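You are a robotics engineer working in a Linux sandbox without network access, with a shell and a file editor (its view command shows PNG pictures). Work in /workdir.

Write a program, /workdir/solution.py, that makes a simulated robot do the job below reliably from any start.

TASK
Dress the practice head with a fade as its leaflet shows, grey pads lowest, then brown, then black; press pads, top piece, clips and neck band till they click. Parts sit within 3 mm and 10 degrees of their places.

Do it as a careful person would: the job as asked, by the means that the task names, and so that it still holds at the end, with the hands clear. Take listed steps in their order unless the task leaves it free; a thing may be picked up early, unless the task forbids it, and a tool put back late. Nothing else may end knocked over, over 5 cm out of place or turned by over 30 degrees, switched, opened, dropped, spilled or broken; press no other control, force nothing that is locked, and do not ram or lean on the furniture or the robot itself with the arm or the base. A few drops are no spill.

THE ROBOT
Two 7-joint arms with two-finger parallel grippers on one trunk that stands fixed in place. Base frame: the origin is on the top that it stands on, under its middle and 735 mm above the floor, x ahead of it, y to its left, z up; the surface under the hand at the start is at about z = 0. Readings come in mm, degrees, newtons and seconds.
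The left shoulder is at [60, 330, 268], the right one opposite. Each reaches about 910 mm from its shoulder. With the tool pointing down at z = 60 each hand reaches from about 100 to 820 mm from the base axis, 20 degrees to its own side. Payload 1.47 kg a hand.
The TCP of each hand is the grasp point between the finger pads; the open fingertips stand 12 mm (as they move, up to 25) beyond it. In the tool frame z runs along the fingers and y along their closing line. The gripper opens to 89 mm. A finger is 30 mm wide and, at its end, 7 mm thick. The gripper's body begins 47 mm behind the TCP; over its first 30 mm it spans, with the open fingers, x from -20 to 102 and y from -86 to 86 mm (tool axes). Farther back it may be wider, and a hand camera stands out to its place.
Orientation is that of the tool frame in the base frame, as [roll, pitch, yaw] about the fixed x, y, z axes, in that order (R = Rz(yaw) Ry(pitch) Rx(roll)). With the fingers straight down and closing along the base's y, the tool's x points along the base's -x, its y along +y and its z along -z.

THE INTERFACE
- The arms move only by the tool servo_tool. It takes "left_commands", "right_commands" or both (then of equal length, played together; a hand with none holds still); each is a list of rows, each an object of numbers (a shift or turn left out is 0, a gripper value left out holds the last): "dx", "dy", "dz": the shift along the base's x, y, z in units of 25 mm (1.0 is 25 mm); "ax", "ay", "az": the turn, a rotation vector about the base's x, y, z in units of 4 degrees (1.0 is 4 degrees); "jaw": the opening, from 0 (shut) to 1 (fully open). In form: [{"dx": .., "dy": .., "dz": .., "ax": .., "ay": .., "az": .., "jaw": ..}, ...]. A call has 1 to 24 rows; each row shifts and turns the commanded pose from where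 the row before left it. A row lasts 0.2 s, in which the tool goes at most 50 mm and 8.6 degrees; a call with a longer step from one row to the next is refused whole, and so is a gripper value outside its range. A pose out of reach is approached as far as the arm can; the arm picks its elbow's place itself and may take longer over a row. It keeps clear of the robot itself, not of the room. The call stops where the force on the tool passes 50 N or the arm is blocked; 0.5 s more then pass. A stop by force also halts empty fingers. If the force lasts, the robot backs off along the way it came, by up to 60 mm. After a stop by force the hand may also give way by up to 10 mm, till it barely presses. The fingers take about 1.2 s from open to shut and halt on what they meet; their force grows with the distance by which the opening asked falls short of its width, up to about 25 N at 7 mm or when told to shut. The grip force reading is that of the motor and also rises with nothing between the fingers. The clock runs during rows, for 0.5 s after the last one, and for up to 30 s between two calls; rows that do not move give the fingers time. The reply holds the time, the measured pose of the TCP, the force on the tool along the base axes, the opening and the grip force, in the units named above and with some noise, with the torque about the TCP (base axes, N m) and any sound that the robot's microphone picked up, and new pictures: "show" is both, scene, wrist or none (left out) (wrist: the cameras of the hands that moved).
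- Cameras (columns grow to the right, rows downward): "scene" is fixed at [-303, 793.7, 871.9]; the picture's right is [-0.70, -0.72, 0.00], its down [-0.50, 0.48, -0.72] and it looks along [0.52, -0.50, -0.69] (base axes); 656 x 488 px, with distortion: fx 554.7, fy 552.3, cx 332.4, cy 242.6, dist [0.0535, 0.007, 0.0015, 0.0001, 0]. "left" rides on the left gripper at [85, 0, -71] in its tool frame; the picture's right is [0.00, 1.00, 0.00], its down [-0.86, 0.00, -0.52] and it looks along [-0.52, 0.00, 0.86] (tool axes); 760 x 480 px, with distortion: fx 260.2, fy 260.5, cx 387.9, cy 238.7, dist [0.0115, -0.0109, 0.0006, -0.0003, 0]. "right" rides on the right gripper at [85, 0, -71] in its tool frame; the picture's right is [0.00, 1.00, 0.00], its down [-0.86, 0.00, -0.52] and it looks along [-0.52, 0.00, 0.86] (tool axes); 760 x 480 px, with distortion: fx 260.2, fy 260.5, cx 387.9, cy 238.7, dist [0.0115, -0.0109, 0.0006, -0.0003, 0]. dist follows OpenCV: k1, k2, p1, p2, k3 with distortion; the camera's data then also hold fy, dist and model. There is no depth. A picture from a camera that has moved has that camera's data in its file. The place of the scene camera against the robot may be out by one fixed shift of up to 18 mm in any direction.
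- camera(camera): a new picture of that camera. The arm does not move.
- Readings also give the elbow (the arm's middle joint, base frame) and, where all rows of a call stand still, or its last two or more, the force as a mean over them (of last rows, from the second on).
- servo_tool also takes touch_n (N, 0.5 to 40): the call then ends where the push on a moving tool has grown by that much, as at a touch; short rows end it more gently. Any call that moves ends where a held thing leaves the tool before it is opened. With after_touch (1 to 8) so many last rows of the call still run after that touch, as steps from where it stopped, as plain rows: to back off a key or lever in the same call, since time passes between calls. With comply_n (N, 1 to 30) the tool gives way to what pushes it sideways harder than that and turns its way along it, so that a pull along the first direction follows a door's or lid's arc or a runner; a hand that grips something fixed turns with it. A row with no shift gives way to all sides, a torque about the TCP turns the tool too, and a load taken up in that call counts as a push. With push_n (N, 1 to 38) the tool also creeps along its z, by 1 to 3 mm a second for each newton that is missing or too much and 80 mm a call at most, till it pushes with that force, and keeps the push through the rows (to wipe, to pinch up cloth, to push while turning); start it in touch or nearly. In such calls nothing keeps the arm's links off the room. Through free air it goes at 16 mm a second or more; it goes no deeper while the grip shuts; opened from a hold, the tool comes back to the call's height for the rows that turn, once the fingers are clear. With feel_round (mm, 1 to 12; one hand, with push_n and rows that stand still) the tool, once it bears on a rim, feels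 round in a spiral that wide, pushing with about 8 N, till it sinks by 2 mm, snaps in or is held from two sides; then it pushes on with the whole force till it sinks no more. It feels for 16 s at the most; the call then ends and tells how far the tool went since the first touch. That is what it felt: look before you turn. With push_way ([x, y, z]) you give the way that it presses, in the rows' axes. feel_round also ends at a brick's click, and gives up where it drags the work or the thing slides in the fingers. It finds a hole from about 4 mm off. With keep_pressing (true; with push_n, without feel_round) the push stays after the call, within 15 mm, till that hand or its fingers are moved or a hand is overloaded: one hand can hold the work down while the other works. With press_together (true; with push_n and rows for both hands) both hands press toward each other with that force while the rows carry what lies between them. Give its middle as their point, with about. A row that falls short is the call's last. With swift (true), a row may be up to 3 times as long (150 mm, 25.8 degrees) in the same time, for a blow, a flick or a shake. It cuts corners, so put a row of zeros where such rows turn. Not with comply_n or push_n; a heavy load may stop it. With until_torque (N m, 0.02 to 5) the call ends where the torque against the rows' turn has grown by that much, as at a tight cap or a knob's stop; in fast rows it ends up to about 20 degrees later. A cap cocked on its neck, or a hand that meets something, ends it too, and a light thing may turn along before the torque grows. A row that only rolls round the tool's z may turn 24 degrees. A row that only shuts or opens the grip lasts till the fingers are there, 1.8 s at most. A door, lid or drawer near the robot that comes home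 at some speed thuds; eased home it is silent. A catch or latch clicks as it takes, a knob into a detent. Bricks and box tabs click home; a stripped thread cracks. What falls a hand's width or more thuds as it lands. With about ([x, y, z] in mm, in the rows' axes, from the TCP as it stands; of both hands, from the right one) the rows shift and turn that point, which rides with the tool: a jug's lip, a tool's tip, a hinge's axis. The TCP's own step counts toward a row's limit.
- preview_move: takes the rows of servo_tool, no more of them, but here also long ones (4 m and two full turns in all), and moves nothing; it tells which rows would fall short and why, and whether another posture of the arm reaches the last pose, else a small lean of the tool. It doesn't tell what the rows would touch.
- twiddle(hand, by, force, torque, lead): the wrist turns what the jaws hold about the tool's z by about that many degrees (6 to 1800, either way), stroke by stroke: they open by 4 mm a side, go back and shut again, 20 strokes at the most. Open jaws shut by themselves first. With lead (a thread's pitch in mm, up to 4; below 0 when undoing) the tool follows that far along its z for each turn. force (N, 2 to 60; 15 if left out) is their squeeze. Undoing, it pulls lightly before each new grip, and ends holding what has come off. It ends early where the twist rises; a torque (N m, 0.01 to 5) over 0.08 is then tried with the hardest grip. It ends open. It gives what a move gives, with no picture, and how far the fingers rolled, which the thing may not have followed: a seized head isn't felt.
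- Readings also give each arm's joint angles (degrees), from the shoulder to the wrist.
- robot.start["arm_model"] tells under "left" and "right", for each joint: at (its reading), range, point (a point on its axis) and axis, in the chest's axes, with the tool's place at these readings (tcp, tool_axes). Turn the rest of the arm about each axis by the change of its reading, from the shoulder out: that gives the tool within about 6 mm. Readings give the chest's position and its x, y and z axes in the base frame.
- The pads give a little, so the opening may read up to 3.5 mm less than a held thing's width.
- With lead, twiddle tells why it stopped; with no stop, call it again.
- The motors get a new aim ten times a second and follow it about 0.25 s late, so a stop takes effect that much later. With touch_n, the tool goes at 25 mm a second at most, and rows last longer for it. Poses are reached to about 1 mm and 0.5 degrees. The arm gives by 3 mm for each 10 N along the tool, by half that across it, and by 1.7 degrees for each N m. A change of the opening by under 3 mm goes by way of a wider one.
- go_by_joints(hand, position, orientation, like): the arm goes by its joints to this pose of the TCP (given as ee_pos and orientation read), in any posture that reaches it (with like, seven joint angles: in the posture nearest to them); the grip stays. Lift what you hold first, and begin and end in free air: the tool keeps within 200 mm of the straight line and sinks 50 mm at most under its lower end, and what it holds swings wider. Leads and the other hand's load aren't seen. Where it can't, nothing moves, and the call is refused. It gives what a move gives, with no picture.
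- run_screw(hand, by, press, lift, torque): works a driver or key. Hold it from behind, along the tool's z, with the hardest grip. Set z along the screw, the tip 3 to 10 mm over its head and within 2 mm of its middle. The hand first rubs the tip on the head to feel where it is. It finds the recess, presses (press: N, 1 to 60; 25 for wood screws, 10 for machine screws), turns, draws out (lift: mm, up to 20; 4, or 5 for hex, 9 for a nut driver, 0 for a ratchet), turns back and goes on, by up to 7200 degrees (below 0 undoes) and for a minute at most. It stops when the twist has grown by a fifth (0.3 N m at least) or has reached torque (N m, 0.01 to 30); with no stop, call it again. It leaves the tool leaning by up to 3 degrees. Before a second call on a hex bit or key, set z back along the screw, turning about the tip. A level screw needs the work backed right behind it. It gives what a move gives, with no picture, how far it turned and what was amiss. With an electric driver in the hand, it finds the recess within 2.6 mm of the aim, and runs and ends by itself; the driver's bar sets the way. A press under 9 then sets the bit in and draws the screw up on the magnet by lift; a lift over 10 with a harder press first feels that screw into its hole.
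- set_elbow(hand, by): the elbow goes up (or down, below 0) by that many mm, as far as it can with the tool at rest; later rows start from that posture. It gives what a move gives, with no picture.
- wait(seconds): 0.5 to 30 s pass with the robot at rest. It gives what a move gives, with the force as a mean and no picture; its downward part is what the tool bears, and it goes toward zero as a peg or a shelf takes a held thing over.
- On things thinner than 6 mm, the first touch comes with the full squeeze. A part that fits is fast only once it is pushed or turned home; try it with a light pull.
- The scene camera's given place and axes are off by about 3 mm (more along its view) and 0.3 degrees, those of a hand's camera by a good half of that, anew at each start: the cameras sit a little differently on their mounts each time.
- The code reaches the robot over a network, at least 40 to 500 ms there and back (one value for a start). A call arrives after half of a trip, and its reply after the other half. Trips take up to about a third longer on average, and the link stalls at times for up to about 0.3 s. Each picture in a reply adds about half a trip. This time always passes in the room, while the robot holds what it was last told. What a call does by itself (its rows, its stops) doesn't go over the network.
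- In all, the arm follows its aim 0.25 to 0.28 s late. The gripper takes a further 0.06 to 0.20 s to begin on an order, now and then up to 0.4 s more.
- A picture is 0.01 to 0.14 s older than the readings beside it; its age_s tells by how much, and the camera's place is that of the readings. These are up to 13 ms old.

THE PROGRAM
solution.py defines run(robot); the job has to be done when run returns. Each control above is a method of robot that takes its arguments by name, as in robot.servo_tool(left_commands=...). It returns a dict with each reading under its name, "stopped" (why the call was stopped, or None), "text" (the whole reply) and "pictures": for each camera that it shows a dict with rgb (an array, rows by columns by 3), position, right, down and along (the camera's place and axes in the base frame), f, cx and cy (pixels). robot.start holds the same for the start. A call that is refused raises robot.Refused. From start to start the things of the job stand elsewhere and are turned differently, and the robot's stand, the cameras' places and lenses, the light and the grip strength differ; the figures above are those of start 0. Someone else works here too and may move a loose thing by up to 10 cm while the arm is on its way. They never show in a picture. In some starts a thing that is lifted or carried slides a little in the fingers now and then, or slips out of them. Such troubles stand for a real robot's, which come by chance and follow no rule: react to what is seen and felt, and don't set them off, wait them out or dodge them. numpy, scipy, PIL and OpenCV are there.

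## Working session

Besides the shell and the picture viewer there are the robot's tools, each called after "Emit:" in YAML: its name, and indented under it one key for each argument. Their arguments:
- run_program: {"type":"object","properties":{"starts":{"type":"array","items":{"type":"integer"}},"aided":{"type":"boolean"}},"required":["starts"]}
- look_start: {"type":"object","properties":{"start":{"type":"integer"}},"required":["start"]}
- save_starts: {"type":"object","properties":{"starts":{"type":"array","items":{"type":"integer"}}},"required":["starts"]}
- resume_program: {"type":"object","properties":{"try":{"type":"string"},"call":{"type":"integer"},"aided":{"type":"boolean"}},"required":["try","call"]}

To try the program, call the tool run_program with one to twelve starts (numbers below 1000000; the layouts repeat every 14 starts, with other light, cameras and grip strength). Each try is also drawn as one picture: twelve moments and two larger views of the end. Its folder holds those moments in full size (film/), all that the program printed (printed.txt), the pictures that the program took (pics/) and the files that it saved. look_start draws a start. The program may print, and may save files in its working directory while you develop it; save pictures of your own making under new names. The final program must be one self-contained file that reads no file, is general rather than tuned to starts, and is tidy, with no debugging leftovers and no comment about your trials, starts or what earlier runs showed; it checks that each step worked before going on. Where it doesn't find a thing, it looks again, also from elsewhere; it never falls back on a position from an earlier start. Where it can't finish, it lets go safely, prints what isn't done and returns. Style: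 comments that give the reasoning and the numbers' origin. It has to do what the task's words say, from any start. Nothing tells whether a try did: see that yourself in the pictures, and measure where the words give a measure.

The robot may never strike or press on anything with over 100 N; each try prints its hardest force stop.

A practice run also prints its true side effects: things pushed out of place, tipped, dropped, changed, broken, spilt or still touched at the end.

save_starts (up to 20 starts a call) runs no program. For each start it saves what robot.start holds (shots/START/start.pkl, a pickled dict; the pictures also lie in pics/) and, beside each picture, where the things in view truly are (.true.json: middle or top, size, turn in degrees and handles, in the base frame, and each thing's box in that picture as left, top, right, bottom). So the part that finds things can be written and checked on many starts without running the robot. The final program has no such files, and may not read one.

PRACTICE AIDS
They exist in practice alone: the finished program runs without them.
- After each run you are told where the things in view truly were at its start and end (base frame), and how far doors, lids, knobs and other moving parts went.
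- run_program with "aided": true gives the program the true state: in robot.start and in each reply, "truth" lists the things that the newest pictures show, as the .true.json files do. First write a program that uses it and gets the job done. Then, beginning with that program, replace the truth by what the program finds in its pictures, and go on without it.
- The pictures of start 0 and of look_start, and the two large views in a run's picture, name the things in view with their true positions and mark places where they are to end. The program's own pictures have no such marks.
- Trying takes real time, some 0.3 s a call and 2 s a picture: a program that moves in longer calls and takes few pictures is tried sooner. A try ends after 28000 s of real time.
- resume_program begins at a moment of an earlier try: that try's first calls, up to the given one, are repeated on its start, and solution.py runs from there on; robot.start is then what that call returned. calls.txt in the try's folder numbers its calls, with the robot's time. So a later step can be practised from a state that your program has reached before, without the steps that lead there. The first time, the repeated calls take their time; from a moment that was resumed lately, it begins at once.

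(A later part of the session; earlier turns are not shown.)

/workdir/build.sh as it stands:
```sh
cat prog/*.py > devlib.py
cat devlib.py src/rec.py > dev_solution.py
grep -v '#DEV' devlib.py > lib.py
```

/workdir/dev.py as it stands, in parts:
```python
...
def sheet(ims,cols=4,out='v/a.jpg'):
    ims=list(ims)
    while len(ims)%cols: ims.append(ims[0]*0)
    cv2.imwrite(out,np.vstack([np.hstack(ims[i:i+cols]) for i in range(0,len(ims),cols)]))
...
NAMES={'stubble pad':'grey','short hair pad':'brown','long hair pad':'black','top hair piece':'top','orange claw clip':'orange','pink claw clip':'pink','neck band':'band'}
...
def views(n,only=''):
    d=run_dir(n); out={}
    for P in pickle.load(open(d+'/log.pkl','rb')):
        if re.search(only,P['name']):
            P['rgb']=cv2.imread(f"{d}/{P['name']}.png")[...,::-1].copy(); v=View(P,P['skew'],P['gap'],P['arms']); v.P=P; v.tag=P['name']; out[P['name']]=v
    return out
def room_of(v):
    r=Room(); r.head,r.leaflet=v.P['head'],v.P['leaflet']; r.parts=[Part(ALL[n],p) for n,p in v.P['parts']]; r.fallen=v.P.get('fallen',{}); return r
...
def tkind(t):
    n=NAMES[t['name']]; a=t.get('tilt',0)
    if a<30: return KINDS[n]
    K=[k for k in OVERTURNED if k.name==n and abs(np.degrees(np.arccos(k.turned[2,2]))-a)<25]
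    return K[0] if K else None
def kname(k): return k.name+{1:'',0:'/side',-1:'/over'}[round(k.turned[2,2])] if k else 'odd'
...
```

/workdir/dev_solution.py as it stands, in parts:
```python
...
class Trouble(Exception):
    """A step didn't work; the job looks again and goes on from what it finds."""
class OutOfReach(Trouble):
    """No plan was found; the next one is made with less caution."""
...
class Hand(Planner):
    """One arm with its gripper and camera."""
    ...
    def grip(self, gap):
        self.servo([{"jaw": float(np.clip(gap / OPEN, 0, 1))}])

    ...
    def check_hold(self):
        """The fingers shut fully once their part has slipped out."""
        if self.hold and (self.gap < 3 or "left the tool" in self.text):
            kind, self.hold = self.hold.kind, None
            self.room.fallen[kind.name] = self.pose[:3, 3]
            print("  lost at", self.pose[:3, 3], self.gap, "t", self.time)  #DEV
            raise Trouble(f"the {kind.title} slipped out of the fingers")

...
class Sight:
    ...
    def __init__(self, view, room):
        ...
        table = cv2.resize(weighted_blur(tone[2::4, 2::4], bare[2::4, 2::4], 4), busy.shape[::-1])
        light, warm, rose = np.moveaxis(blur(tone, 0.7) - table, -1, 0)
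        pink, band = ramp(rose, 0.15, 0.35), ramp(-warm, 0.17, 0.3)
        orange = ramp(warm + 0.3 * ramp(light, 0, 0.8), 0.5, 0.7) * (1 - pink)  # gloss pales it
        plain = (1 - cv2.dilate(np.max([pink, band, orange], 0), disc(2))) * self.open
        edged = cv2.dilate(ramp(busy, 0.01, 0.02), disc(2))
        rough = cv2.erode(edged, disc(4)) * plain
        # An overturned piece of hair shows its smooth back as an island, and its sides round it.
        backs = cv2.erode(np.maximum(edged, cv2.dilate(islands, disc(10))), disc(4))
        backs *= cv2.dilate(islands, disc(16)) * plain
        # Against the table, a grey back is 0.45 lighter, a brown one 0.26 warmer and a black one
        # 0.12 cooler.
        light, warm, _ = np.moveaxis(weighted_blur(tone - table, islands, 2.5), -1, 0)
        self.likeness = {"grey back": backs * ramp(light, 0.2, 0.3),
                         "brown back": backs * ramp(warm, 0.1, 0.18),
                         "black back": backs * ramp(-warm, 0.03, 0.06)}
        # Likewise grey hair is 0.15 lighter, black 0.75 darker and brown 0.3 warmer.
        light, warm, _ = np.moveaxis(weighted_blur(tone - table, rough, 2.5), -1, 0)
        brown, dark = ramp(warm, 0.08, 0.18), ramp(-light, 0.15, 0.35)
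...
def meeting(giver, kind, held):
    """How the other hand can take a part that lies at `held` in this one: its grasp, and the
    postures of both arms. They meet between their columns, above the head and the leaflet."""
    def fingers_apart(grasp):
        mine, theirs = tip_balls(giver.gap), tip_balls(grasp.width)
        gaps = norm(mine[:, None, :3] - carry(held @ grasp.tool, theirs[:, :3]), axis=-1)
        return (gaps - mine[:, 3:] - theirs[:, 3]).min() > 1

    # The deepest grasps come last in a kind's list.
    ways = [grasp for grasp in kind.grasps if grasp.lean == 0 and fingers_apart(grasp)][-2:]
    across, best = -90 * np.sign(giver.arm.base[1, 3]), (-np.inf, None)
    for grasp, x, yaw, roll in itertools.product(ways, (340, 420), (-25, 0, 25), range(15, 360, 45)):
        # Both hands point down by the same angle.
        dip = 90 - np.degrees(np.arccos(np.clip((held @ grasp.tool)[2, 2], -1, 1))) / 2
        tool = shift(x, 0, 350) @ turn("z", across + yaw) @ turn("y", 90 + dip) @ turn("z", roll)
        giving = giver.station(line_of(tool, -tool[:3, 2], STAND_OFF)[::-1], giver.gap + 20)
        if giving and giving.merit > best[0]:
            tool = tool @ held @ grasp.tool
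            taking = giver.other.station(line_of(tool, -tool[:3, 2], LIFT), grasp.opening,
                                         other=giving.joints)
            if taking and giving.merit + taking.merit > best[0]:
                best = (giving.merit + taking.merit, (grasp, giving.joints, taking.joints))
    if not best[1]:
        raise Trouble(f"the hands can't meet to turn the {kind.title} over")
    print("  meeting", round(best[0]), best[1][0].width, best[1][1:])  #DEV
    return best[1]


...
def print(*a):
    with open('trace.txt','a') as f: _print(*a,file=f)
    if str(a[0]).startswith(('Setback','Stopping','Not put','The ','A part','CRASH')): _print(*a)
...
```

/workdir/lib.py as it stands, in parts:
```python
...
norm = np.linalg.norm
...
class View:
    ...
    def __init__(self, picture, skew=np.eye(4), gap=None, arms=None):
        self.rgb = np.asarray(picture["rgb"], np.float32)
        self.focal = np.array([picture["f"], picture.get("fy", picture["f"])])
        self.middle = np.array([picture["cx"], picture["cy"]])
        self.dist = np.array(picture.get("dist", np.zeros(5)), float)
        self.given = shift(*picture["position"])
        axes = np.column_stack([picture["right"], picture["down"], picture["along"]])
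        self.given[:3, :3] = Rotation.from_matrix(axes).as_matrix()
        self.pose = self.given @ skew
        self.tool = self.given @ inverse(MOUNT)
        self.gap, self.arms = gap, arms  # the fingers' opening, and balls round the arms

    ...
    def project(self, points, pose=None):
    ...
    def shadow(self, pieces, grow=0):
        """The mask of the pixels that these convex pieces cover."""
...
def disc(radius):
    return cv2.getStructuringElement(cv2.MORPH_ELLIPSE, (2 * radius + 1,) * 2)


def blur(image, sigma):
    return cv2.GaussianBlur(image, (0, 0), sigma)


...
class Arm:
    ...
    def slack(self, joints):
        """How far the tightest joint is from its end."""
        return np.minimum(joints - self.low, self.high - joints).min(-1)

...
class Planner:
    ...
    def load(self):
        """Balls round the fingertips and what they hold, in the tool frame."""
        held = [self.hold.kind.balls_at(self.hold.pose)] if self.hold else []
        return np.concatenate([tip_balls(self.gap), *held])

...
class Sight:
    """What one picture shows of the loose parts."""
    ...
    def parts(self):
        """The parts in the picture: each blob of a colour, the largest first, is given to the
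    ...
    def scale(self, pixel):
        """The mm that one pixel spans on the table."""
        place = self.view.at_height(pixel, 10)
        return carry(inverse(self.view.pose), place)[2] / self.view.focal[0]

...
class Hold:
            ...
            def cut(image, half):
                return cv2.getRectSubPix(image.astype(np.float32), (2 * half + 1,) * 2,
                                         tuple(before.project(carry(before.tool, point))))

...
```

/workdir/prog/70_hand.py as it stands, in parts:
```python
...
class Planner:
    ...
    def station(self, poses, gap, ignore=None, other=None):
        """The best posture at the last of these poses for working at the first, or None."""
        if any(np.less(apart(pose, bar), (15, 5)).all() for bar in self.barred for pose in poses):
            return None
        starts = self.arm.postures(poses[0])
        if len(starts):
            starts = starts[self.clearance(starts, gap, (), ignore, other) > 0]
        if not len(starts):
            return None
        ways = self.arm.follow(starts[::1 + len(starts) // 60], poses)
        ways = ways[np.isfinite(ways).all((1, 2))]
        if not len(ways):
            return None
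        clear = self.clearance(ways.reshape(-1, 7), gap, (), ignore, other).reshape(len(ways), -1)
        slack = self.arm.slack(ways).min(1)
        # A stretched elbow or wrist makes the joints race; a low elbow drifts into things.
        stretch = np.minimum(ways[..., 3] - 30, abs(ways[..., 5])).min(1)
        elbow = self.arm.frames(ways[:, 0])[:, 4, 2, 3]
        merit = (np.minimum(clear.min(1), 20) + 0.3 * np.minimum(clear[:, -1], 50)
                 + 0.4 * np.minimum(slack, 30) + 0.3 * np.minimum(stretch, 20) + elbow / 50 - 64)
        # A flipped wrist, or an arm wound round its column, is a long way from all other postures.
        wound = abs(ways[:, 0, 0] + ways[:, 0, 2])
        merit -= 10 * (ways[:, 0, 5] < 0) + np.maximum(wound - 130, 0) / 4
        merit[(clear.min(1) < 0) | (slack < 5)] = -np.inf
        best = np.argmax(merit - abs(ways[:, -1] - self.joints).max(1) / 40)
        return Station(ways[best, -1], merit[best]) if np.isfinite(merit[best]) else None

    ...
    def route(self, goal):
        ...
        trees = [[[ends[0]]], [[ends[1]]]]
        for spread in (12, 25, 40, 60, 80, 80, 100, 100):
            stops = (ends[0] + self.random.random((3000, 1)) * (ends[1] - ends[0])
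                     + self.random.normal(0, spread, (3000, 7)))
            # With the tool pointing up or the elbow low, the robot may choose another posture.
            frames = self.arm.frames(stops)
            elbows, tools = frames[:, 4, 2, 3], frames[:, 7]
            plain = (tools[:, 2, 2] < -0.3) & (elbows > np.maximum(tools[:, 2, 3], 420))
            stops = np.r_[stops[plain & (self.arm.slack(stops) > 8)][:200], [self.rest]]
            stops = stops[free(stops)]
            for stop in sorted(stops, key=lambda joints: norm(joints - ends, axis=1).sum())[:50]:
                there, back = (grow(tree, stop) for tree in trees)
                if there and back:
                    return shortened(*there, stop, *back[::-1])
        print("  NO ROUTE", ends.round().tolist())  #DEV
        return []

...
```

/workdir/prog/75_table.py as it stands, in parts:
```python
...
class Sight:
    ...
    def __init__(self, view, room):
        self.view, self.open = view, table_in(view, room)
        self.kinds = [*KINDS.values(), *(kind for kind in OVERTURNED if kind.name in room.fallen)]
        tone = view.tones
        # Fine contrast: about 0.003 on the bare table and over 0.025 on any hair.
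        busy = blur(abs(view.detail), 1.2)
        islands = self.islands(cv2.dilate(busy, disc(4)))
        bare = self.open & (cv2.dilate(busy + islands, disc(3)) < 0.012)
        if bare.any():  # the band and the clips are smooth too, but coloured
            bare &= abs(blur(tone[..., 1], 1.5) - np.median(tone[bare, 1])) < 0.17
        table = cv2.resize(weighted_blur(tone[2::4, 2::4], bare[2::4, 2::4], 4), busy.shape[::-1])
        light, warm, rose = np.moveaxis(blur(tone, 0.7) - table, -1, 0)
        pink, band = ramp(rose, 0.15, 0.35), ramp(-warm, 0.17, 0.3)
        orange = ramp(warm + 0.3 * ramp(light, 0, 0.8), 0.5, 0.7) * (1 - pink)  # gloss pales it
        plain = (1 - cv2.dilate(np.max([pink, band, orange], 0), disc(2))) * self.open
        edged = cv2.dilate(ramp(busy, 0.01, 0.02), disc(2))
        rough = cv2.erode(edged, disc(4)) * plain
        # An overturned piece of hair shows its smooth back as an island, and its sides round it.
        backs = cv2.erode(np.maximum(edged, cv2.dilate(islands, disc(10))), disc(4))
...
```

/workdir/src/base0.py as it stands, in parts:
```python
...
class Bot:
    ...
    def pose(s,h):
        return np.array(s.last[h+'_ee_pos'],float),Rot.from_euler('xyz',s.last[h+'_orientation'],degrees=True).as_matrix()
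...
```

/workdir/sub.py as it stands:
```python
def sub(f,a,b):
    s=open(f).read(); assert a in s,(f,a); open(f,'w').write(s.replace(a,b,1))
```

```bash
cd /workdir && cat > t_q4.py <<'E'
from dev import *
A=[]
for f in sorted(glob.glob('runs/*/goes.pkl')):
    G=pickle.load(open(f,'rb')); G=G[0] if isinstance(G,tuple) else G
    for g in G: A.append((f[5:16],g))
print(len(A))
q=np.array([g['b'] for _,g in A]); ref=np.array([g['got'] is None for _,g in A]); dv=np.array([0 if g['got'] is None else abs(g['got']-g['b'])[:4].max() for _,g in A])
for lo,hi in((0,120),(120,140),(140,145),(145,150),(150,155),(155,160),(160,165),(165,200)):
    m=(q[:,3]>=lo)&(q[:,3]<hi); print(lo,hi,m.sum(),ref[m].sum(),(dv[m]>5).sum())
for lo,hi in((-200,-30),(-30,0),(0,15),(15,30),(30,60),(60,120),(120,200)):
    m=(q[:,5]>=lo)&(q[:,5]<hi); print('q6',lo,hi,m.sum(),ref[m].sum(),(dv[m]>5).sum())
for n,g in A:
    if g['b'][3]>153 and n[:3]!='019' and n[:3]!='017': print(n,g['n'],g['a'].round(),g['b'].round(),g['got'] is not None)
E
python t_q4.py | cut -c1-170 | head -70
```

```text
1012
0 120 421 4 31
120 140 233 3 22
140 145 55 1 3
145 150 68 0 8
150 155 68 1 3
155 160 44 4 1
160 165 45 6 1
165 200 78 34 0
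q6 -200 -30 41 4 2
q6 -30 0 48 5 3
q6 0 15 35 3 3
q6 15 30 65 0 8
q6 30 60 311 5 23
q6 60 120 508 36 28
q6 120 200 4 0 2
020_start10 24 [-88. -17.  83. 127.  20.  61. -38.] [-52. -52.  77. 160.  58.  37.  14.] True
020_start10 35 [-57. -20.  62. 146.  23.  47.  26.] [-46. -47.  -8. 171. 116.   8. 103.] False
020_start10 36 [-57. -20.  62. 146.  23.  47.  26.] [-51. -33.  27. 159.  69.  27.  64.] True
020_start10 37 [-50. -33.  25. 159.  68.  26.  65.] [-46. -47.  -8. 171. 116.   8. 103.] False
020_start10 38 [-50. -33.  25. 159.  68.  26.  65.] [-48. -40.   9. 165.  92.  17.  84.] True
020_start10 39 [-46. -40.   7. 165.  92.  17.  83.] [-46. -47.  -8. 171. 116.   8. 103.] True
020_start10 193 [-38. -12.   6. 144. -27.  88. -44.] [-24. -28.   5. 168. -35.  61. -43.] True
020_start10 215 [ 25. -46.  29. 139.  18.  55.  66.] [  2. -61.   9. 166.  52.  59.  68.] True
020_start10 228 [  2. -61.   9. 166.  52.  59.  68.] [-15. -57.  42. 154.  53.  33.  18.] True
020_start10 299 [-86.  -3.  13. 117.  21.  76.  25.] [-118.  -38.   52.  154.   33.   69.   -3.] True
020_start10 403 [   0.   41.   43.   58.   -8.  114. -141.] [ -83.  -37.   18.  165.   34.   65. -134.] True
020_start10 407 [ -84.  -37.   19.  165.   35.   66. -135.] [-39. -48.  -3. 166.  -2.  63. -86.] True
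020_start10 416 [ 52. -37.   0. 149.  14.  55. -62.] [ 70. -36.   2. 154. -24.  57.  -7.] True
020_start12 118 [-28.  14.  77. 144. -68.  49. 116.] [-79.  41. 106. 155. -91.  67. 125.] True
020_start12 215 [ -1. -47.  15. 148.  44.  53.  43.] [  2. -61.   9. 166.  52.  58.  68.] True
020_start12 257 [  25.  -15.    2.  126.   -0.   92. -102.] [  -1.  -39.  -15.  169.    4.   66. -144.] True
020_start12 263 [  90.   14. -113.  152. -118.  -43.  -18.] [ 128.   33. -137.  158. -154.  -52.   17.] True
021_start0/ 38 [ 71.  13. -29. 123.  19.  72.   0.] [ -6. -31.  40. 161.   8.  63. 142.] True
021_start0/ 50 [  9. -25.  27. 152.  74.  13. -72.] [ -61.  -47.  127.  164.  145.  -51. -158.] False
021_start0/ 51 [  9. -25.  27. 152.  74.  13. -72.] [ -26.  -36.   77.  158.  110.  -19. -115.] False
021_start0/ 52 [  9. -25.  27. 152.  74.  13. -72.] [ -9. -31.  52. 155.  92.  -3. -93.] True
021_start0/ 53 [ -8. -31.  51. 156.  89.  -4. -91.] [ -26.  -36.   77.  158.  110.  -19. -115.] True
021_start0/ 54 [ -24.  -33.   76.  159.  105.  -22. -111.] [ -61.  -47.  127.  164.  145.  -51. -158.] False
021_start0/ 55 [ -24.  -33.   76.  159.  105.  -22. -111.] [ -42.  -40.  102.  162.  125.  -37. -135.] True
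021_start0/ 56 [ -43.  -37.  102.  162.  122.  -39. -131.] [ -61.  -47.  127.  164.  145.  -51. -158.] False
021_start0/ 57 [ -43.  -37.  102.  162.  122.  -39. -131.] [ -61.  -47.  127.  164.  145.  -51. -158.] False
021_start0/ 58 [ -43.  -37.  102.  162.  122.  -39. -131.] [ -52.  -42.  115.  163.  133.  -45. -145.] True
021_start0/ 59 [ -53.  -40.  116.  164.  131.  -46. -142.] [ -61.  -47.  127.  164.  145.  -51. -158.] True
021_start3/ 21 [  -1.   -8.  -37.  102.   -5.   84. -100.] [-61. -26.  77. 154.  60.  20. -34.] True
021_start3/ 32 [-65. -26.  75. 148.  42.  34. -22.] [-41. -42.  18. 154.  97.   7.  13.] True
021_start3/ 33 [-40. -41.  17. 153.  98.   6.  12.] [-17. -57. -39. 160. 153. -20.  48.] False
021_start3/ 34 [-40. -41.  17. 153.  98.   6.  12.] [-29. -49. -11. 156. 126.  -7.  30.] False
021_start3/ 35 [-40. -41.  17. 153.  98.   6.  12.] [-34. -45.   3. 155. 112.  -0.  21.] True
021_start3/ 36 [-36. -45.   4. 155. 112.   1.  22.] [-29. -49. -11. 156. 126.  -7.  30.] True
021_start3/ 37 [-29. -49. -10. 157. 123.  -6.  33.] [-17. -57. -39. 160. 153. -20.  48.] True
021_start3/ 97 [ -86.  -26.   95.  152.   95.   59. -100.] [ -96.  -32.  102.  157.  113.   82. -151.] True
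021_start3/ 100 [ -96.  -32.  102.  156.  114.   82. -151.] [ -96.  -40.  101.  155.  114.   91. -149.] True
021_start3/ 107 [ -96.  -39.  101.  156.  114.   90. -149.] [ -95.  -19.   91.  154.   75.   78. -145.] True
021_start3/ 126 [ -65.    8.   94.  146.  -31.   55. -121.] [-18. -27.  58. 159. -33.  68. -48.] False
021_start3/ 130 [-39.  -7.  74. 152. -34.  63. -82.] [-18. -27.  58. 159. -33.  68. -48.] True
021_start3/ 159 [  7. -39.   4. 137.  14.  84. -51.] [-101.  -59.    8.  160.   29.   83. -102.] True
021_start3/ 179 [ 19. -53.  57. 151. 115.  11.  -5.] [ 39. -57.  41. 170. 159.  -8.  13.] True
021_start3/ 190 [ 58. -21. -13. 139. -26.  54.  36.] [  5. -21. -30. 163. -54.  24.  72.] True
021_start3/ 211 [108.   5. -35. 136.  14.  30. -26.] [ 36. -46.  48. 161. 151. -21.  25.] False
021_start3/ 213 [ 72. -20.   6. 148.  84.   4.  -1.] [ 36. -46.  48. 161. 151. -21.  25.] False
021_start3/ 214 [ 72. -20.   6. 148.  84.   4.  -1.] [ 54. -33.  27. 155. 117.  -8.  12.] True
021_start3/ 215 [ 54. -33.  27. 156. 115.  -8.  15.] [ 36. -46.  48. 161. 151. -21.  25.] True
021_start3/ 242 [ -7. -45. -38. 145. -60.  47.  92.] [ -5. -57. -22. 164. -62.  53. 108.] True
021_start3/ 295 [ 48.  47.  18.  66. -14.  82.  -4.] [  2. -60.  27. 161.  50.  54. -95.] True
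021_start3/ 311 [ 72. -20. -14. 135. -22.  66.  57.] [ 42. -19. -38. 155. -47.  49. 118.] True
021_start3/ 355 [-83.   6.  86. 146. -37.  62. 111.] [-107.   38.  135.  163.  -54.   65.  134.] True
021_start3/ 359 [-104.   39.  133.  162.  -55.   67.  135.] [-111.   53.  122.  158.  -47.   68.  113.] True
021_start3/ 373 [-32. -36.   2. 141.  -1.  68. -76.] [  45.  -53.    9.  167.    1.   52. -154.] True
021_start3/ 394 [   1.  -16.  -30.  135.   -0.   51. -144.] [  12.  -29.  -43.  156.  -17.   59. -150.] True
```

```bash
cd /workdir && python - <<'E'
from sub import sub
sub('prog/70_hand.py','''        merit[(clear.min(1) < 0)''','''        merit -= np.maximum(ways[..., 3].max(1) - 150, 0)  # the robot shuns a tightly folded arm
        merit[(clear.min(1) < 0)''')
sub('prog/70_hand.py','''            stops = np.r_[stops[plain & (self.arm.slack(stops) > 8)][:200], [self.rest]]''','''            plain &= (self.arm.slack(stops) > 8) & (stops[:, 3] < 155)
            stops = np.r_[stops[plain][:200], [self.rest]]''')
E
sh build.sh; grep -v "^    push" runs/021_start6/trace.txt | tail -n 42 | cut -c1-170 | head -30; ls runs/021_start6/*.png | tail -22 | tr '\n' ' '; cat t_like.py; python t_like.py 21.6:248 21.6:252 21.6:257
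```

```text
  lost at [ 451.  -125.5  274.8] 0.3 t 369.5
Setback: the brown pad slipped out of the fingers.
brown right direct w 47 lean 12 cost 7 merit -38 [ 71.2 171.2   9.9] t 369.5 call 195
  seen [ 71.4 171.3   9.9] 47 ov 0.92 fit 0.51 lead 1.00 moved 0 0 ERR [ 0.5 -0.1] -0 203_measure
brown right direct w 47 lean 12 cost 7 merit -30 [ 71.4 171.3   9.9] t 385.8 call 203
    release p=[-0.6  0.1 -0.7] F=[-2.1  0.2  0. ] gap=46.9
brown right direct w 47 lean 0 cost 0 merit -46 [546.8  25.    9.9] t 423.6 call 224
  seen [547.6  25.8   9.9] 116 ov 0.89 fit 0.61 lead 1.00 moved 1 1 ERR [0.  0.5] -179 229_measure
brown right direct w 47 lean 0 cost 0 merit -37 [547.6  25.8   9.9] t 431.0 call 229
The test drops the brown pad at [473.  93. 359.] tilt 18
    # 243 servo_tool heard: thud
  lost at [473.2  93.3 359. ] 0.0 t 455.4
Setback: the brown pad slipped out of the fingers.
brown/over right RELAY w 63 lean -36 cost 22 merit -39 [358.3 -67.1   9.9] t 455.4 call 244
  seen [371.5 -59.4   9.9] 19 ov 0.70 fit 0.50 lead 1.00 moved 15 2 ERR [0.4 2.6] -2 248_measure
brown/over right RELAY w 63 lean -36 cost 22 merit -35 [371.5 -59.4   9.9] t 463.5 call 248
  confirm [0.12, 0.0, 0.41, 0.7] 252_pick_up
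Setback: the brown pad is no longer where it was.
brown/over right RELAY w 63 lean -36 cost 22 merit -43 [371.5 -59.4   9.9] t 472.3 call 254
Setback: the brown pad didn't show clearly where it was expected.
brown/over left RELAY w 47 lean -12 cost 7 merit -38 [477.7 151.1   9.9] t 490.6 call 264
  seen [477.  149.3   9.9] 70 ov 0.83 fit 0.76 lead 1.00 moved 2 0 ERR [-1.   0.8] -1 269_measure
brown/over left RELAY w 47 lean -12 cost 7 merit -32 [477.  149.3   9.9] t 498.9 call 269
Setback: the hands can't meet to turn the brown pad over.
  aside -2.0 [ 380.  -200.    14.8    0.     0.   -45. ]
brown/over right RELAY w 47 lean 0 cost 0 merit -9 [ 380.  -200.     9.9] t 536.7 call 285
  seen [ 380.5 -202.2    9.9] 131 ov 0.85 fit 0.49 lead 1.00 moved 2 176  292_measure
brown/over right RELAY w 47 lean 0 cost 0 merit -1 [ 380.5 -202.2    9.9] t 549.8 call 292
  confirm [0.12, 0.0, 0.58, 0.78] 296_pick_up
Setback: the brown pad is no longer where it was.
runs/021_start6/217_carry_to.png runs/021_start6/220_set_on.png runs/021_start6/229_measure.png runs/021_start6/236_pick_up.png runs/021_start6/239_pick_up.png runs/021_start6/248_measure.png runs/021_start6/252_pick_up.png runs/021_start6/257_measure.png runs/021_start6/264_search.png runs/021_start6/269_measure.png runs/021_start6/274_pick_up.png runs/021_start6/277_pick_up.png runs/021_start6/281_put_down.png runs/021_start6/292_measure.png runs/021_start6/296_pick_up.png runs/021_start6/301_measure.png runs/021_start6/306_pick_up.png runs/021_start6/311_measure.png runs/021_start6/316_pick_up.png runs/021_start6/319_pick_up.png runs/021_start6/322_put_down.png runs/021_start6/film.png from dev import *
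import sys
ims=[]
for a in sys.argv[1:]:
    r,n=a.split(':'); v=list(views(r,'^'+n).values())[0]; room=room_of(v); S=Sight(v,room); L=S.likeness
    im=(255*(v.rgb[...,::-1]/255)**.6*(.7+.3*S.open[...,None])).astype(np.uint8).copy()
    lk=sum(L[c][...,None]*np.array(x) for c,x in dict(grey=(200,200,200),brown=(20,80,160),black=(0,130,0),band=(255,0,0),orange=(0,165,255),pink=(200,0,255)).items())+40*S.open[...,None]+sum(L[c+' back'] for c in ROWS)[...,None]*np.array([120,120,0]); lk=lk.clip(0,255).astype(np.uint8)
    for p in room.parts:
        c,_=cv2.findContours(v.shadow(p.pieces,1),cv2.RETR_LIST,cv2.CHAIN_APPROX_NONE); cv2.drawContours(lk,c,-1,(0,0,255),1)
    ims.append(cv2.resize(np.vstack([im,lk]),None,fx=.5,fy=.5,interpolation=cv2.INTER_AREA) if 'pick' not in v.tag else np.vstack([im[70:370,200:580],lk[70:370,200:580]]))
h=max(i.shape[0] for i in ims); sheet([np.pad(i,((0,h-len(i)),(0,0),(0,0))) for i in ims],min(4,len(ims)))
```

```bash
cd /workdir && python t_like.py 21.6:248 21.6:252 21.6:257 21.6:296
```

```text
(no output)
```

View /workdir/v/a.jpg

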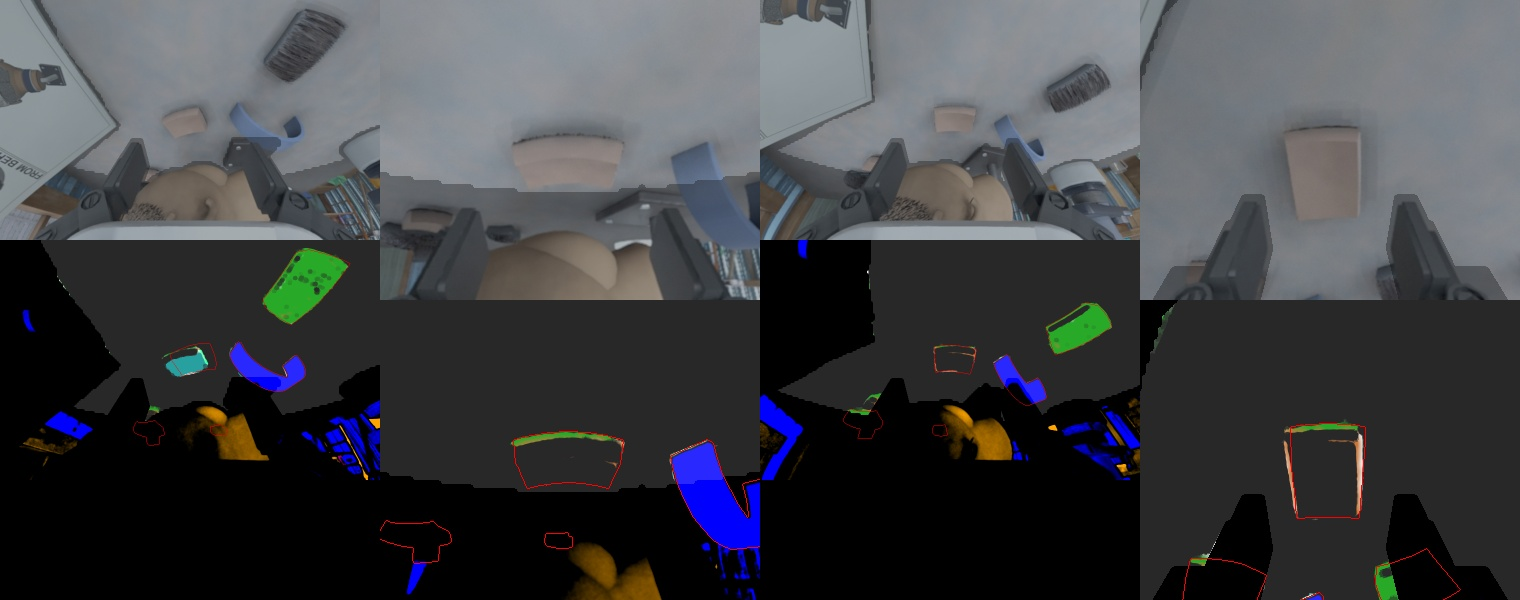

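```bash
cd /workdir && cat t_all.py; cat > mk_over.py <<'E'
from dev import *
out=[]
for d in sorted(glob.glob('runs/*/log.pkl')):
    try: L=pickle.load(open(d,'rb'))
    except Exception as e: continue
    if not isinstance(L,list) or not L or not isinstance(L[0],dict) or 'arms' not in L[0]: continue
    c=collections.Counter()
    for P in L:
        if P.get('hold') or P['head'] is None: continue
        for t in P.get('truth') or []:
            if t['name'] in NAMES and t.get('tilt',0)>30 and t['centre'][2]<40 and norm(np.subtract(t['centre'],P['position']))<480:
                c[kname(tkind(t))]+=1; out.append((d.split('/')[1],P['name'],t))
    if c: print(d,dict(c))
pickle.dump(out,open('over.pkl','wb')); print(len(out),out[0])
E
python mk_over.py
```

```text
from dev import *
import sys
ims=[]; n_ok=collections.Counter(); tt=[]
for r in sys.argv[2:]:
  for n,v in views(r,sys.argv[1]).items():
    if v.P['gap']<25 or (v.P['hold'] and r[:2]!='12') or not v.P['truth'] or v.P['head'] is None: continue
    room=room_of(v); room.fallen=set(KINDS); t0=time.time(); P=Sight(v,room).parts(); tt.append(time.time()-t0)
    for p in P:
        k,e,t=judge(p,v.P['truth']); d=norm(p.place-v.place); ob=np.degrees(np.arccos(v.place[2]/norm(p.place*[1,1,0]-v.place)))
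        if d>380: continue
        ok=bool(k is p.kind and e<8)
        n_ok[kname(p.kind),ok]+=1
        if (not ok and (k is not p.kind or d<260)) or k.upright is not k or k.name in TUFTS: print(r,n,kname(p.kind),'' if ok else 'BAD '+kname(k),'e %.1f d %d ob %d'%(e,d,ob),' '.join('%s %.2f/%.2f/%.2f'%(kname(m.kind),m.overlap,m.fit,m.lead) for m in p.rivals))
        if not ok: ims.append(drawn(v,p.kind,p.pose,text=r+n[:6]+kname(p.kind)))
print(sorted(n_ok.items()),np.mean(tt))
if ims: sheet(ims[:18],6)
runs/012_start6/log.pkl {'band/side': 4, 'orange/over': 2}
runs/013_start0/log.pkl {'pink/side': 13, 'band/side': 6}
runs/014_start0/log.pkl {'grey/over': 14, 'black/over': 7, 'brown/over': 3}
runs/014_start2/log.pkl {'grey/over': 8, 'black/over': 7}
runs/016_start6/log.pkl {'grey/over': 8}
runs/021_start0/log.pkl {'grey/over': 19}
runs/021_start3/log.pkl {'black/over': 19}
runs/021_start6/log.pkl {'brown/over': 22}
132 ('012_start6', '047_pick_up', {'name': 'neck band', 'centre': [257.0, -54.0, 13.0], 'size': [106.0, 26.0, 57.0], 'yaw': -176.0, 'tilt': 90, 'foot_top_z': [0.0, 26.0]})
```

```bash
cd /workdir && cat > t_over.py <<'E'
from dev import *
import sys
O=pickle.load(open('over.pkl','rb')); ims=[]; cache={}; res=collections.defaultdict(list)
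for d,n,t in O:
    k=tkind(t)
    if not k or k.colour[-4:]!='back': continue
    r=str(int(d[:3]))+'.'+d.split('start')[1]
    if r not in cache: cache={r:views(r)}
    v=cache[r][n]; u=v.project(t['centre']); room=room_of(v); room.fallen={k.name:0}
    if not(30<u[0]<730 and 30<u[1]<450) or norm(v.tool[:3,3]-t['centre'])<40: continue
    S=Sight(v,room); x,y=u.round().astype(int)
    if not S.open[y-5:y+5,x-5:x+5].all(): continue
    P=[p for p in S.parts() if norm((p.place-t['centre'])[:2])<25]; ok=bool(P and P[0].kind is k and norm((P[0].place-t['centre'])[:2])<6); res[kname(k)].append(P[0].overlap if ok else 0)
    if not ok or P[0].overlap<.65 or len(sys.argv)>1:
        h=int(55/S.scale(u)); cut=lambda im:cv2.resize(cv2.getRectSubPix(im.astype(np.uint8),(2*h,2*h),(float(x),float(y))),(110,110))
        L=S.likeness; lk=sum(L[c+' back'][...,None]*np.array(x) for c,x in dict(grey=(200,200,200),brown=(20,80,160),black=(0,130,0)).items())+40*S.open[...,None]
        im=np.vstack([cut(255*(v.rgb[...,::-1]/255)**.7),cut(lk.clip(0,255))]); cv2.putText(im,r+':'+n[:5],(2,10),0,.35,(0,255,255)); cv2.putText(im,'%s %.2f'%(kname(P[0].kind),P[0].overlap) if P else '-',(2,215),0,.35,(0,255,255)); ims.append(im)
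for k,x in res.items(): x=np.array(x); print(k,len(x),(x>0).sum(),(x>.65).sum(),x.mean().round(2))
if ims: sheet(ims[:42],14)
E
python t_over.py
```

```text
grey/over 24 23 23 0.79
black/over 23 18 18 0.65
brown/over 10 6 6 0.48
```

View /workdir/v/a.jpg

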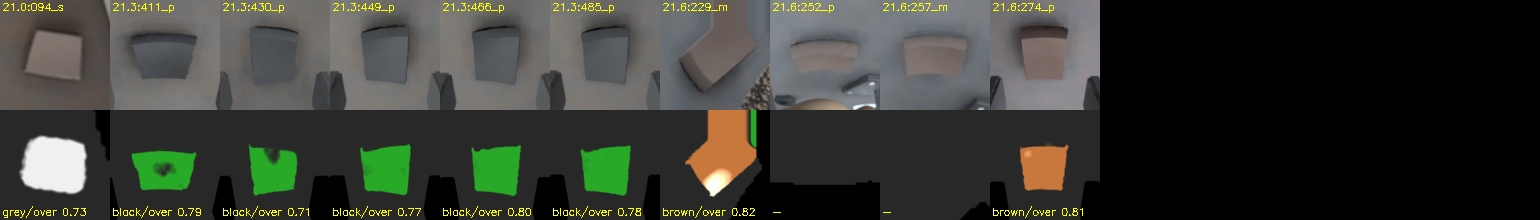

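```bash
cd /workdir && python - <<'E'
from sub import sub
sub('prog/75_table.py','''        islands = self.islands(cv2.dilate(busy, disc(4)))
        bare = self.open & (cv2.dilate(busy + islands, disc(3)) < 0.012)
        if bare.any():  # the band and the clips are smooth too, but coloured
            bare &= abs(blur(tone[..., 1], 1.5) - np.median(tone[bare, 1])) < 0.17
''','''        # The band and the clips are smooth too, but tinted.
        tint = blur(tone[..., 1], 1.5)
        tinted = abs(tint - np.median(np.r_[tint[self.open & (busy < 0.012)], 0])) > 0.16
        rims = cv2.morphologyEx(tinted.astype(np.float32), cv2.MORPH_GRADIENT, disc(2))
        islands = self.islands(cv2.dilate(busy, disc(4)) + rims)
        bare = self.open & (cv2.dilate(busy + islands, disc(3)) < 0.012) & ~tinted
''')
E
python t_all.py "measure|search" 20.10 20.12 18.4 18.8 18.9 18.13 2>&1 | grep "BAD\|^\[" | cut -c1-400 > /tmp/before.txt; sh build.sh; python t_all.py "measure|search" 20.10 20.12 18.4 18.8 18.9 18.13 2>&1 | grep "BAD\|^\[" | cut -c1-400 > /tmp/after.txt;  wc -l /tmp/before.txt /tmp/after.txt; tail -1 /tmp/before.txt; tail -1 /tmp/after.txt; python t_over.py
```

```text
  20 /tmp/before.txt
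  20 /tmp/after.txt
  40 total
[(('band', True), 21), (('black', False), 12), (('black', True), 80), (('brown', False), 1), (('brown', True), 45), (('grey', False), 3), (('grey', True), 27), (('grey/over', False), 2), (('orange', True), 20), (('orange/over', False), 1), (('pink', True), 19), (('pink/over', False), 1), (('top', True), 25)] 1.5180834119565019
[(('band', True), 21), (('black', False), 12), (('black', True), 80), (('brown', False), 1), (('brown', True), 45), (('grey', False), 3), (('grey', True), 27), (('grey/over', False), 2), (('orange', True), 20), (('orange/over', False), 1), (('pink', True), 19), (('pink/over', False), 1), (('top', True), 25)] 1.4492503237501484
grey/over 24 23 23 0.79
black/over 23 18 18 0.65
brown/over 10 6 6 0.48
```

```bash
cd /workdir && head -19 /tmp/after.txt | cut -c1-150; cat > t1.py <<'E'
from dev import *
for n in('252','257','296','248'):
    v=list(views('21.6','^'+n).values())[0]; room=room_of(v); S=Sight(v,room); p=[p for p in room.parts if p.kind.colour=='brown back']; p=min(p,key=lambda p:norm(p.place-v.place))
    m=cv2.erode(v.shadow(p.pieces),disc(4))>0; t=v.tones; print(n,np.median(t[m],0)-np.median(t[S.open],0),t[m].std(0),blur(t,1.5)[S.open].std(0))
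E
python t1.py
```

```text
20.10 095_measure black BAD top e 31.4 d 266 ob 41 black 0.64/0.61/0.15
20.10 384_measure pink/over BAD pink e 0.5 d 202 ob 8 pink 0.78/0.85/1.00 pink/over 0.81/0.81/1.00
20.12 176_measure grey/over BAD black e 66.2 d 335 ob 52 grey/over 0.51/0.00/0.00
18.4 028_measure black BAD top e 30.5 d 248 ob 36 black 0.80/0.47/0.11
18.4 110_measure black BAD top e 20.1 d 256 ob 38 black 0.64/0.55/0.06 top 0.54/0.35/0.10
18.4 150_measure orange/over BAD orange e 10.5 d 314 ob 50 orange/over 0.50/0.59/1.00
18.4 279_measure grey/over BAD black e 283.8 d 358 ob 54 grey/over 0.68/0.00/0.00
18.4 329_measure black BAD top e 31.4 d 250 ob 37 black 0.73/0.47/0.03
18.8 091_measure grey BAD black e 22.7 d 354 ob 54 grey 0.62/0.27/0.04
18.8 160_measure grey BAD black e 15.9 d 324 ob 50 grey 0.67/0.25/0.10
18.8 170_measure grey BAD black e 17.4 d 316 ob 49 grey 0.67/0.19/0.05
18.8 224_measure black BAD top e 17.4 d 237 ob 51 black 0.70/0.38/0.05
18.8 224_measure black BAD top e 44.4 d 266 ob 56 black 0.63/0.33/0.07
18.9 150_measure black BAD black e 9.6 d 243 ob 33 black 0.62/0.50/0.08
18.9 255_measure black BAD top e 33.5 d 259 ob 38 black 0.71/0.36/0.05
18.13 030_measure black BAD top e 23.4 d 330 ob 52 black 0.61/0.50/0.05
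18.13 238_measure black BAD top e 24.0 d 335 ob 52 black 0.74/0.48/0.17
18.13 256_measure black BAD top e 20.1 d 335 ob 52 black 0.65/0.49/0.08 top 0.70/0.33/0.13
18.13 256_measure black BAD top e 36.5 d 318 ob 49 black 0.59/0.25/0.04
252 [-0.12  0.24  0.03] [0.08 0.04 0.01] [0.21 0.06 0.01]
257 [-0.15  0.27  0.03] [0.06 0.03 0.01] [0.2  0.07 0.01]
296 [-0.17  0.27  0.03] [0.07 0.03 0.01] [0.13 0.08 0.06]
248 [-0.14  0.25  0.03] [0.12 0.11 0.02] [0.23 0.08 0.01]
```

View /workdir/v/a.jpg

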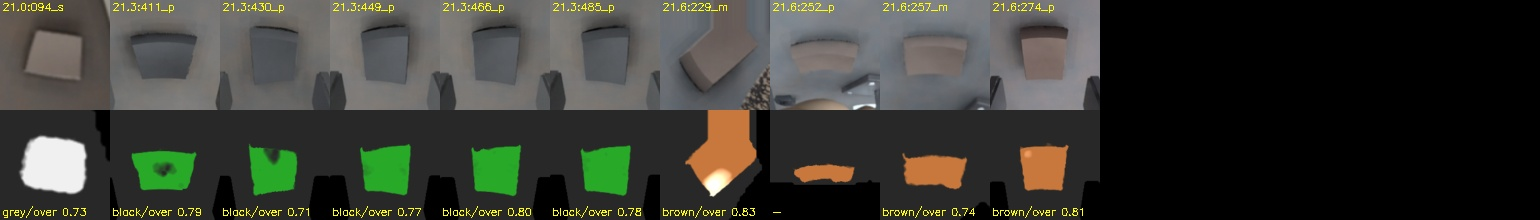

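```bash
cd /workdir && python - <<'E'
from sub import sub
sub('prog/75_table.py','''        backs = cv2.erode(np.maximum(edged, cv2.dilate(islands, disc(10))), disc(4))
        backs *= cv2.dilate(islands, disc(16)) * plain
''','''        backs = cv2.erode(np.maximum(edged, cv2.dilate(islands, disc(10))), disc(4))
        backs = np.maximum(backs, tinted) * cv2.dilate(islands, disc(16)) * plain
''')
sub('prog/80_plan.py','raise Trouble(f"the hands can','raise OutOfReach(f"the hands can')
E
sh build.sh; python t_over.py
cat > src/drop.py <<'E'

RNG=np.random.default_rng(); DROPS=collections.Counter()
_go=Hand.go
def go(self,goal,halvings=3):
    if self.hold and halvings==3 and not self.other.hold and DROPS[len(self.robot.job.done)]<1 and RNG.random()<PDROP[self.hold.kind.name]:
        DROPS[len(self.robot.job.done)]+=1
        _go(self,self.joints+(goal-self.joints)*RNG.uniform(.1,.8),2)
        print('The test drops the',self.hold.kind.title,'at',self.pose[:3,3].round(),'tilt %.0f'%np.degrees(np.arccos((self.pose@self.hold.pose)[2,2])))
        self.grip(self.gap+12); self.grip(0); self.check_hold()
    return _go(self,goal,halvings)
Hand.go=go
PDROP=dict(grey=.15,brown=.15,black=.2,top=.9,orange=.9,pink=.9,band=.9)
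E
cat dev_solution.py src/drop.py > solution.py
```

```text
grey/over 24 23 23 0.79
black/over 23 18 18 0.65
brown/over 10 8 8 0.68
```

Emit:
run_program:
  starts: [14,17,19]
  aided: true

```text
start 14: the program ran to its end; ended at 369 s after 189 calls; force stops 0; side effects: none; picture: runs/022_start14/film.png
truly, at the start (base frame, mm): stubble pad middle [247.0, 390.0, 7.0], turned 170.0 degrees; stubble pad middle [187.0, 598.0, 7.0], turned -143.0 degrees; stubble pad middle [451.0, -234.0, 7.0], turned -28.0 degrees; short hair pad middle [271.0, 251.0, 10.0], turned 158.0 degrees; short hair pad middle [364.0, 538.0, 10.0], turned 25.0 degrees; short hair pad middle [373.0, -22.0, 10.0], turned -154.0 degrees; long hair pad middle [134.0, 475.0, 11.0], turned -55.0 degrees; long hair pad middle [335.0, 421.0, 11.0], turned -106.0 degrees; long hair pad middle [122.0, -56.0, 11.0], turned -84.0 degrees; top hair piece middle [493.0, 365.0, 24.0], turned -105.0 degrees; orange claw clip middle [351.0, -125.0, 15.0], turned 6.0 degrees; pink claw clip middle [214.0, 34.0, 15.0], turned -72.0 degrees; neck band middle [256.0, -229.0, 28.0], turned 18.0 degrees
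truly, at the end (base frame, mm): stubble pad middle [305.0, 145.0, 194.0], turned -89.0 degrees; stubble pad middle [384.0, 16.0, 15.0], turned -10.0 degrees; short hair pad middle [364.0, 538.0, 10.0], turned 25.0 degrees; short hair pad middle [373.0, -22.0, 10.0], turned -154.0 degrees; long hair pad middle [335.0, 421.0, 11.0], turned -106.0 degrees; long hair pad middle [122.0, -56.0, 11.0], turned -84.0 degrees; top hair piece middle [493.0, 365.0, 24.0], turned -105.0 degrees; orange claw clip middle [351.0, -125.0, 15.0], turned 6.0 degrees; pink claw clip middle [214.0, 34.0, 15.0], turned -72.0 degrees; neck band middle [256.0, -229.0, 28.0], turned 18.0 degrees
The test drops the grey pad at [414. 452. 225.] tilt 73
Setback: the grey pad slipped out of the fingers.
Setback: the grey pad is no longer where it was.
Setback: the grey pad didn't show clearly where it was expected.
The test drops the grey pad at [363.   2. 238.] tilt 27
Setback: the grey pad slipped out of the fingers.
Setback: the grey pad didn't show clearly where it was expected.
Setback: the grey pad didn't show clearly where it was expected.
Setback: no hand can get at the grey pad.
Setback: the grey pad didn't show clearly where it was expected.
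Setback: the grey pad didn't show clearly where it was expected.
Setback: no hand can get at the grey pad.
Setback: the grey pad didn't show clearly where it was expected.
Stopping: dev.
Not put on: grey pad, brown pad, brown pad, brown pad, black pad, black pad, black pad, top piece, orange clip, pink clip, neck band.

start 17: the program ran to its end; ended at 1373 s after 767 calls; force stops 0; side effects: none; picture: runs/022_start17/film.png
truly, at the start (base frame, mm): stubble pad middle [144.0, 168.0, 7.0], turned 84.0 degrees; stubble pad middle [483.0, 368.0, 7.0], turned 179.0 degrees; stubble pad middle [414.0, -115.0, 7.0], turned 0.0 degrees; short hair pad middle [273.0, 245.0, 10.0], turned -75.0 degrees; short hair pad middle [378.0, 178.0, 10.0], turned -111.0 degrees; short hair pad middle [194.0, -104.0, 10.0], turned 91.0 degrees; long hair pad middle [329.0, 377.0, 11.0], turned -65.0 degrees; long hair pad middle [396.0, 276.0, 11.0], turned -76.0 degrees; long hair pad middle [279.0, -289.0, 11.0], turned -78.0 degrees; top hair piece middle [529.0, 225.0, 24.0], turned -72.0 degrees; orange claw clip middle [374.0, -309.0, 15.0], turned 84.0 degrees; pink claw clip middle [305.0, -371.0, 15.0], turned 102.0 degrees; neck band middle [554.0, 83.0, 28.0], turned -32.0 degrees
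truly, at the end (base frame, mm): stubble pad middle [305.0, -5.0, 194.0], turned -90.0 degrees; stubble pad middle [312.0, 45.0, 178.0], turned -106.0 degrees; stubble pad middle [312.0, -55.0, 178.0], turned -74.0 degrees; short hair pad middle [348.0, -62.0, 203.0], turned -74.0 degrees; short hair pad middle [340.0, -5.0, 221.0], turned 90.0 degrees; short hair pad middle [348.0, 52.0, 203.0], turned -106.0 degrees; long hair pad middle [392.0, -56.0, 213.0], turned -72.0 degrees; long hair pad middle [386.0, -5.0, 230.0], turned -89.0 degrees; top hair piece middle [450.0, -5.0, 192.0], turned -90.0 degrees; orange claw clip middle [458.0, 15.0, 227.0], turned 90.0 degrees; pink claw clip middle [458.0, -25.0, 227.0], turned -90.0 degrees; neck band middle [575.0, 107.0, 13.0], turned -31.0 degrees
The test drops the brown pad at [262. 214. 166.] tilt 5
Setback: the brown pad slipped out of the fingers.
The test drops the black pad at [422. -41. 335.] tilt 29
Setback: the black pad slipped out of the fingers.
The test drops the top piece at [543.  58. 274.] tilt 24
Setback: the top piece slipped out of the fingers.
Setback: no hand can get at the top piece.
Setback: no hand can get at the top piece.
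Setback: the top piece touched something above the table.
Setback: the top piece slipped out of the fingers.
Setback: the top piece didn't show clearly where it was expected.
The test drops the orange clip at [ 433. -251.  176.] tilt 5
Setback: the orange clip slipped out of the fingers.
Setback: the orange clip slipped out of the fingers.
Setback: the pink clip slipped out of the fingers.
Setback: the neck band didn't show clearly where it was expected.
Setback: the neck band didn't show clearly where it was expected.
Setback: the neck band didn't show clearly where it was expected.
Setback: the neck band didn't show clearly where it was expected.
Setback: the neck band didn't show clearly where it was expected.
Setback: the neck band didn't show clearly where it was expected.
Setback: the neck band didn't show clearly where it was expected.
Stopping: dev.
Not put on: neck band.

start 19: the program ran to its end; ended at 1735 s after 928 calls; force stops 0; side effects: none; picture: runs/022_start19/film.png
truly, at the start (base frame, mm): stubble pad middle [160.0, -283.0, 7.0], turned -157.0 degrees; stubble pad middle [467.0, 173.0, 7.0], turned -76.0 degrees; stubble pad middle [119.0, -113.0, 7.0], turned 107.0 degrees; short hair pad middle [88.0, 94.0, 10.0], turned 145.0 degrees; short hair pad middle [282.0, 67.0, 10.0], turned 158.0 degrees; short hair pad middle [330.0, -543.0, 10.0], turned -55.0 degrees; long hair pad middle [241.0, 231.0, 11.0], turned -74.0 degrees; long hair pad middle [370.0, 110.0, 11.0], turned -79.0 degrees; long hair pad middle [354.0, -426.0, 11.0], turned -65.0 degrees; top hair piece middle [578.0, -29.0, 24.0], turned -92.0 degrees; orange claw clip middle [256.0, -473.0, 15.0], turned 132.0 degrees; pink claw clip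 middle [337.0, -265.0, 15.0], turned 129.0 degrees; neck band middle [149.0, -519.0, 28.0], turned 127.0 degrees
truly, at the end (base frame, mm): stubble pad middle [312.0, -205.0, 178.0], turned -73.0 degrees; stubble pad middle [312.0, -105.0, 178.0], turned -107.0 degrees; stubble pad middle [305.0, -155.0, 194.0], turned -90.0 degrees; short hair pad middle [348.0, -212.0, 203.0], turned -74.0 degrees; short hair pad middle [348.0, -98.0, 203.0], turned 74.0 degrees; short hair pad middle [340.0, -155.0, 221.0], turned 90.0 degrees; long hair pad middle [392.0, -206.0, 213.0], turned -73.0 degrees; long hair pad middle [386.0, -155.0, 230.0], turned -89.0 degrees; top hair piece middle [368.0, 8.0, 22.0], turned -93.0 degrees; orange claw clip middle [256.0, -473.0, 15.0], turned 132.0 degrees; pink claw clip middle [337.0, -265.0, 15.0], turned 129.0 degrees; neck band middle [149.0, -519.0, 28.0], turned 127.0 degrees; practice head leaflet middle [540.0, -335.0, 133.0], turned -80.0 degrees
Setback: the fingers didn't get hold of the grey pad.
The test drops the brown pad at [328. 164. 234.] tilt 39
Setback: the brown pad slipped out of the fingers.
The test drops the black pad at [402.  20. 182.] tilt 30
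Setback: the black pad slipped out of the fingers.
Setback: the black pad didn't show clearly where it was expected.
The test drops the black pad at [ 433. -171.  367.] tilt 24
Setback: the black pad slipped out of the fingers.
The test drops the top piece at [538. -17. 189.] tilt 4
Setback: the top piece slipped out of the fingers.
Setback: no top piece is to be seen.
Setback: the right arm found no way.
Setback: no top piece is to be seen.
Setback: no top piece is to be seen.
Setback: no top piece is to be seen.
Setback: the right arm found no way.
Stopping: dev.
The right hand stays where it is: the right arm found no way.
Not put on: top piece, orange clip, pink clip, neck band.
```

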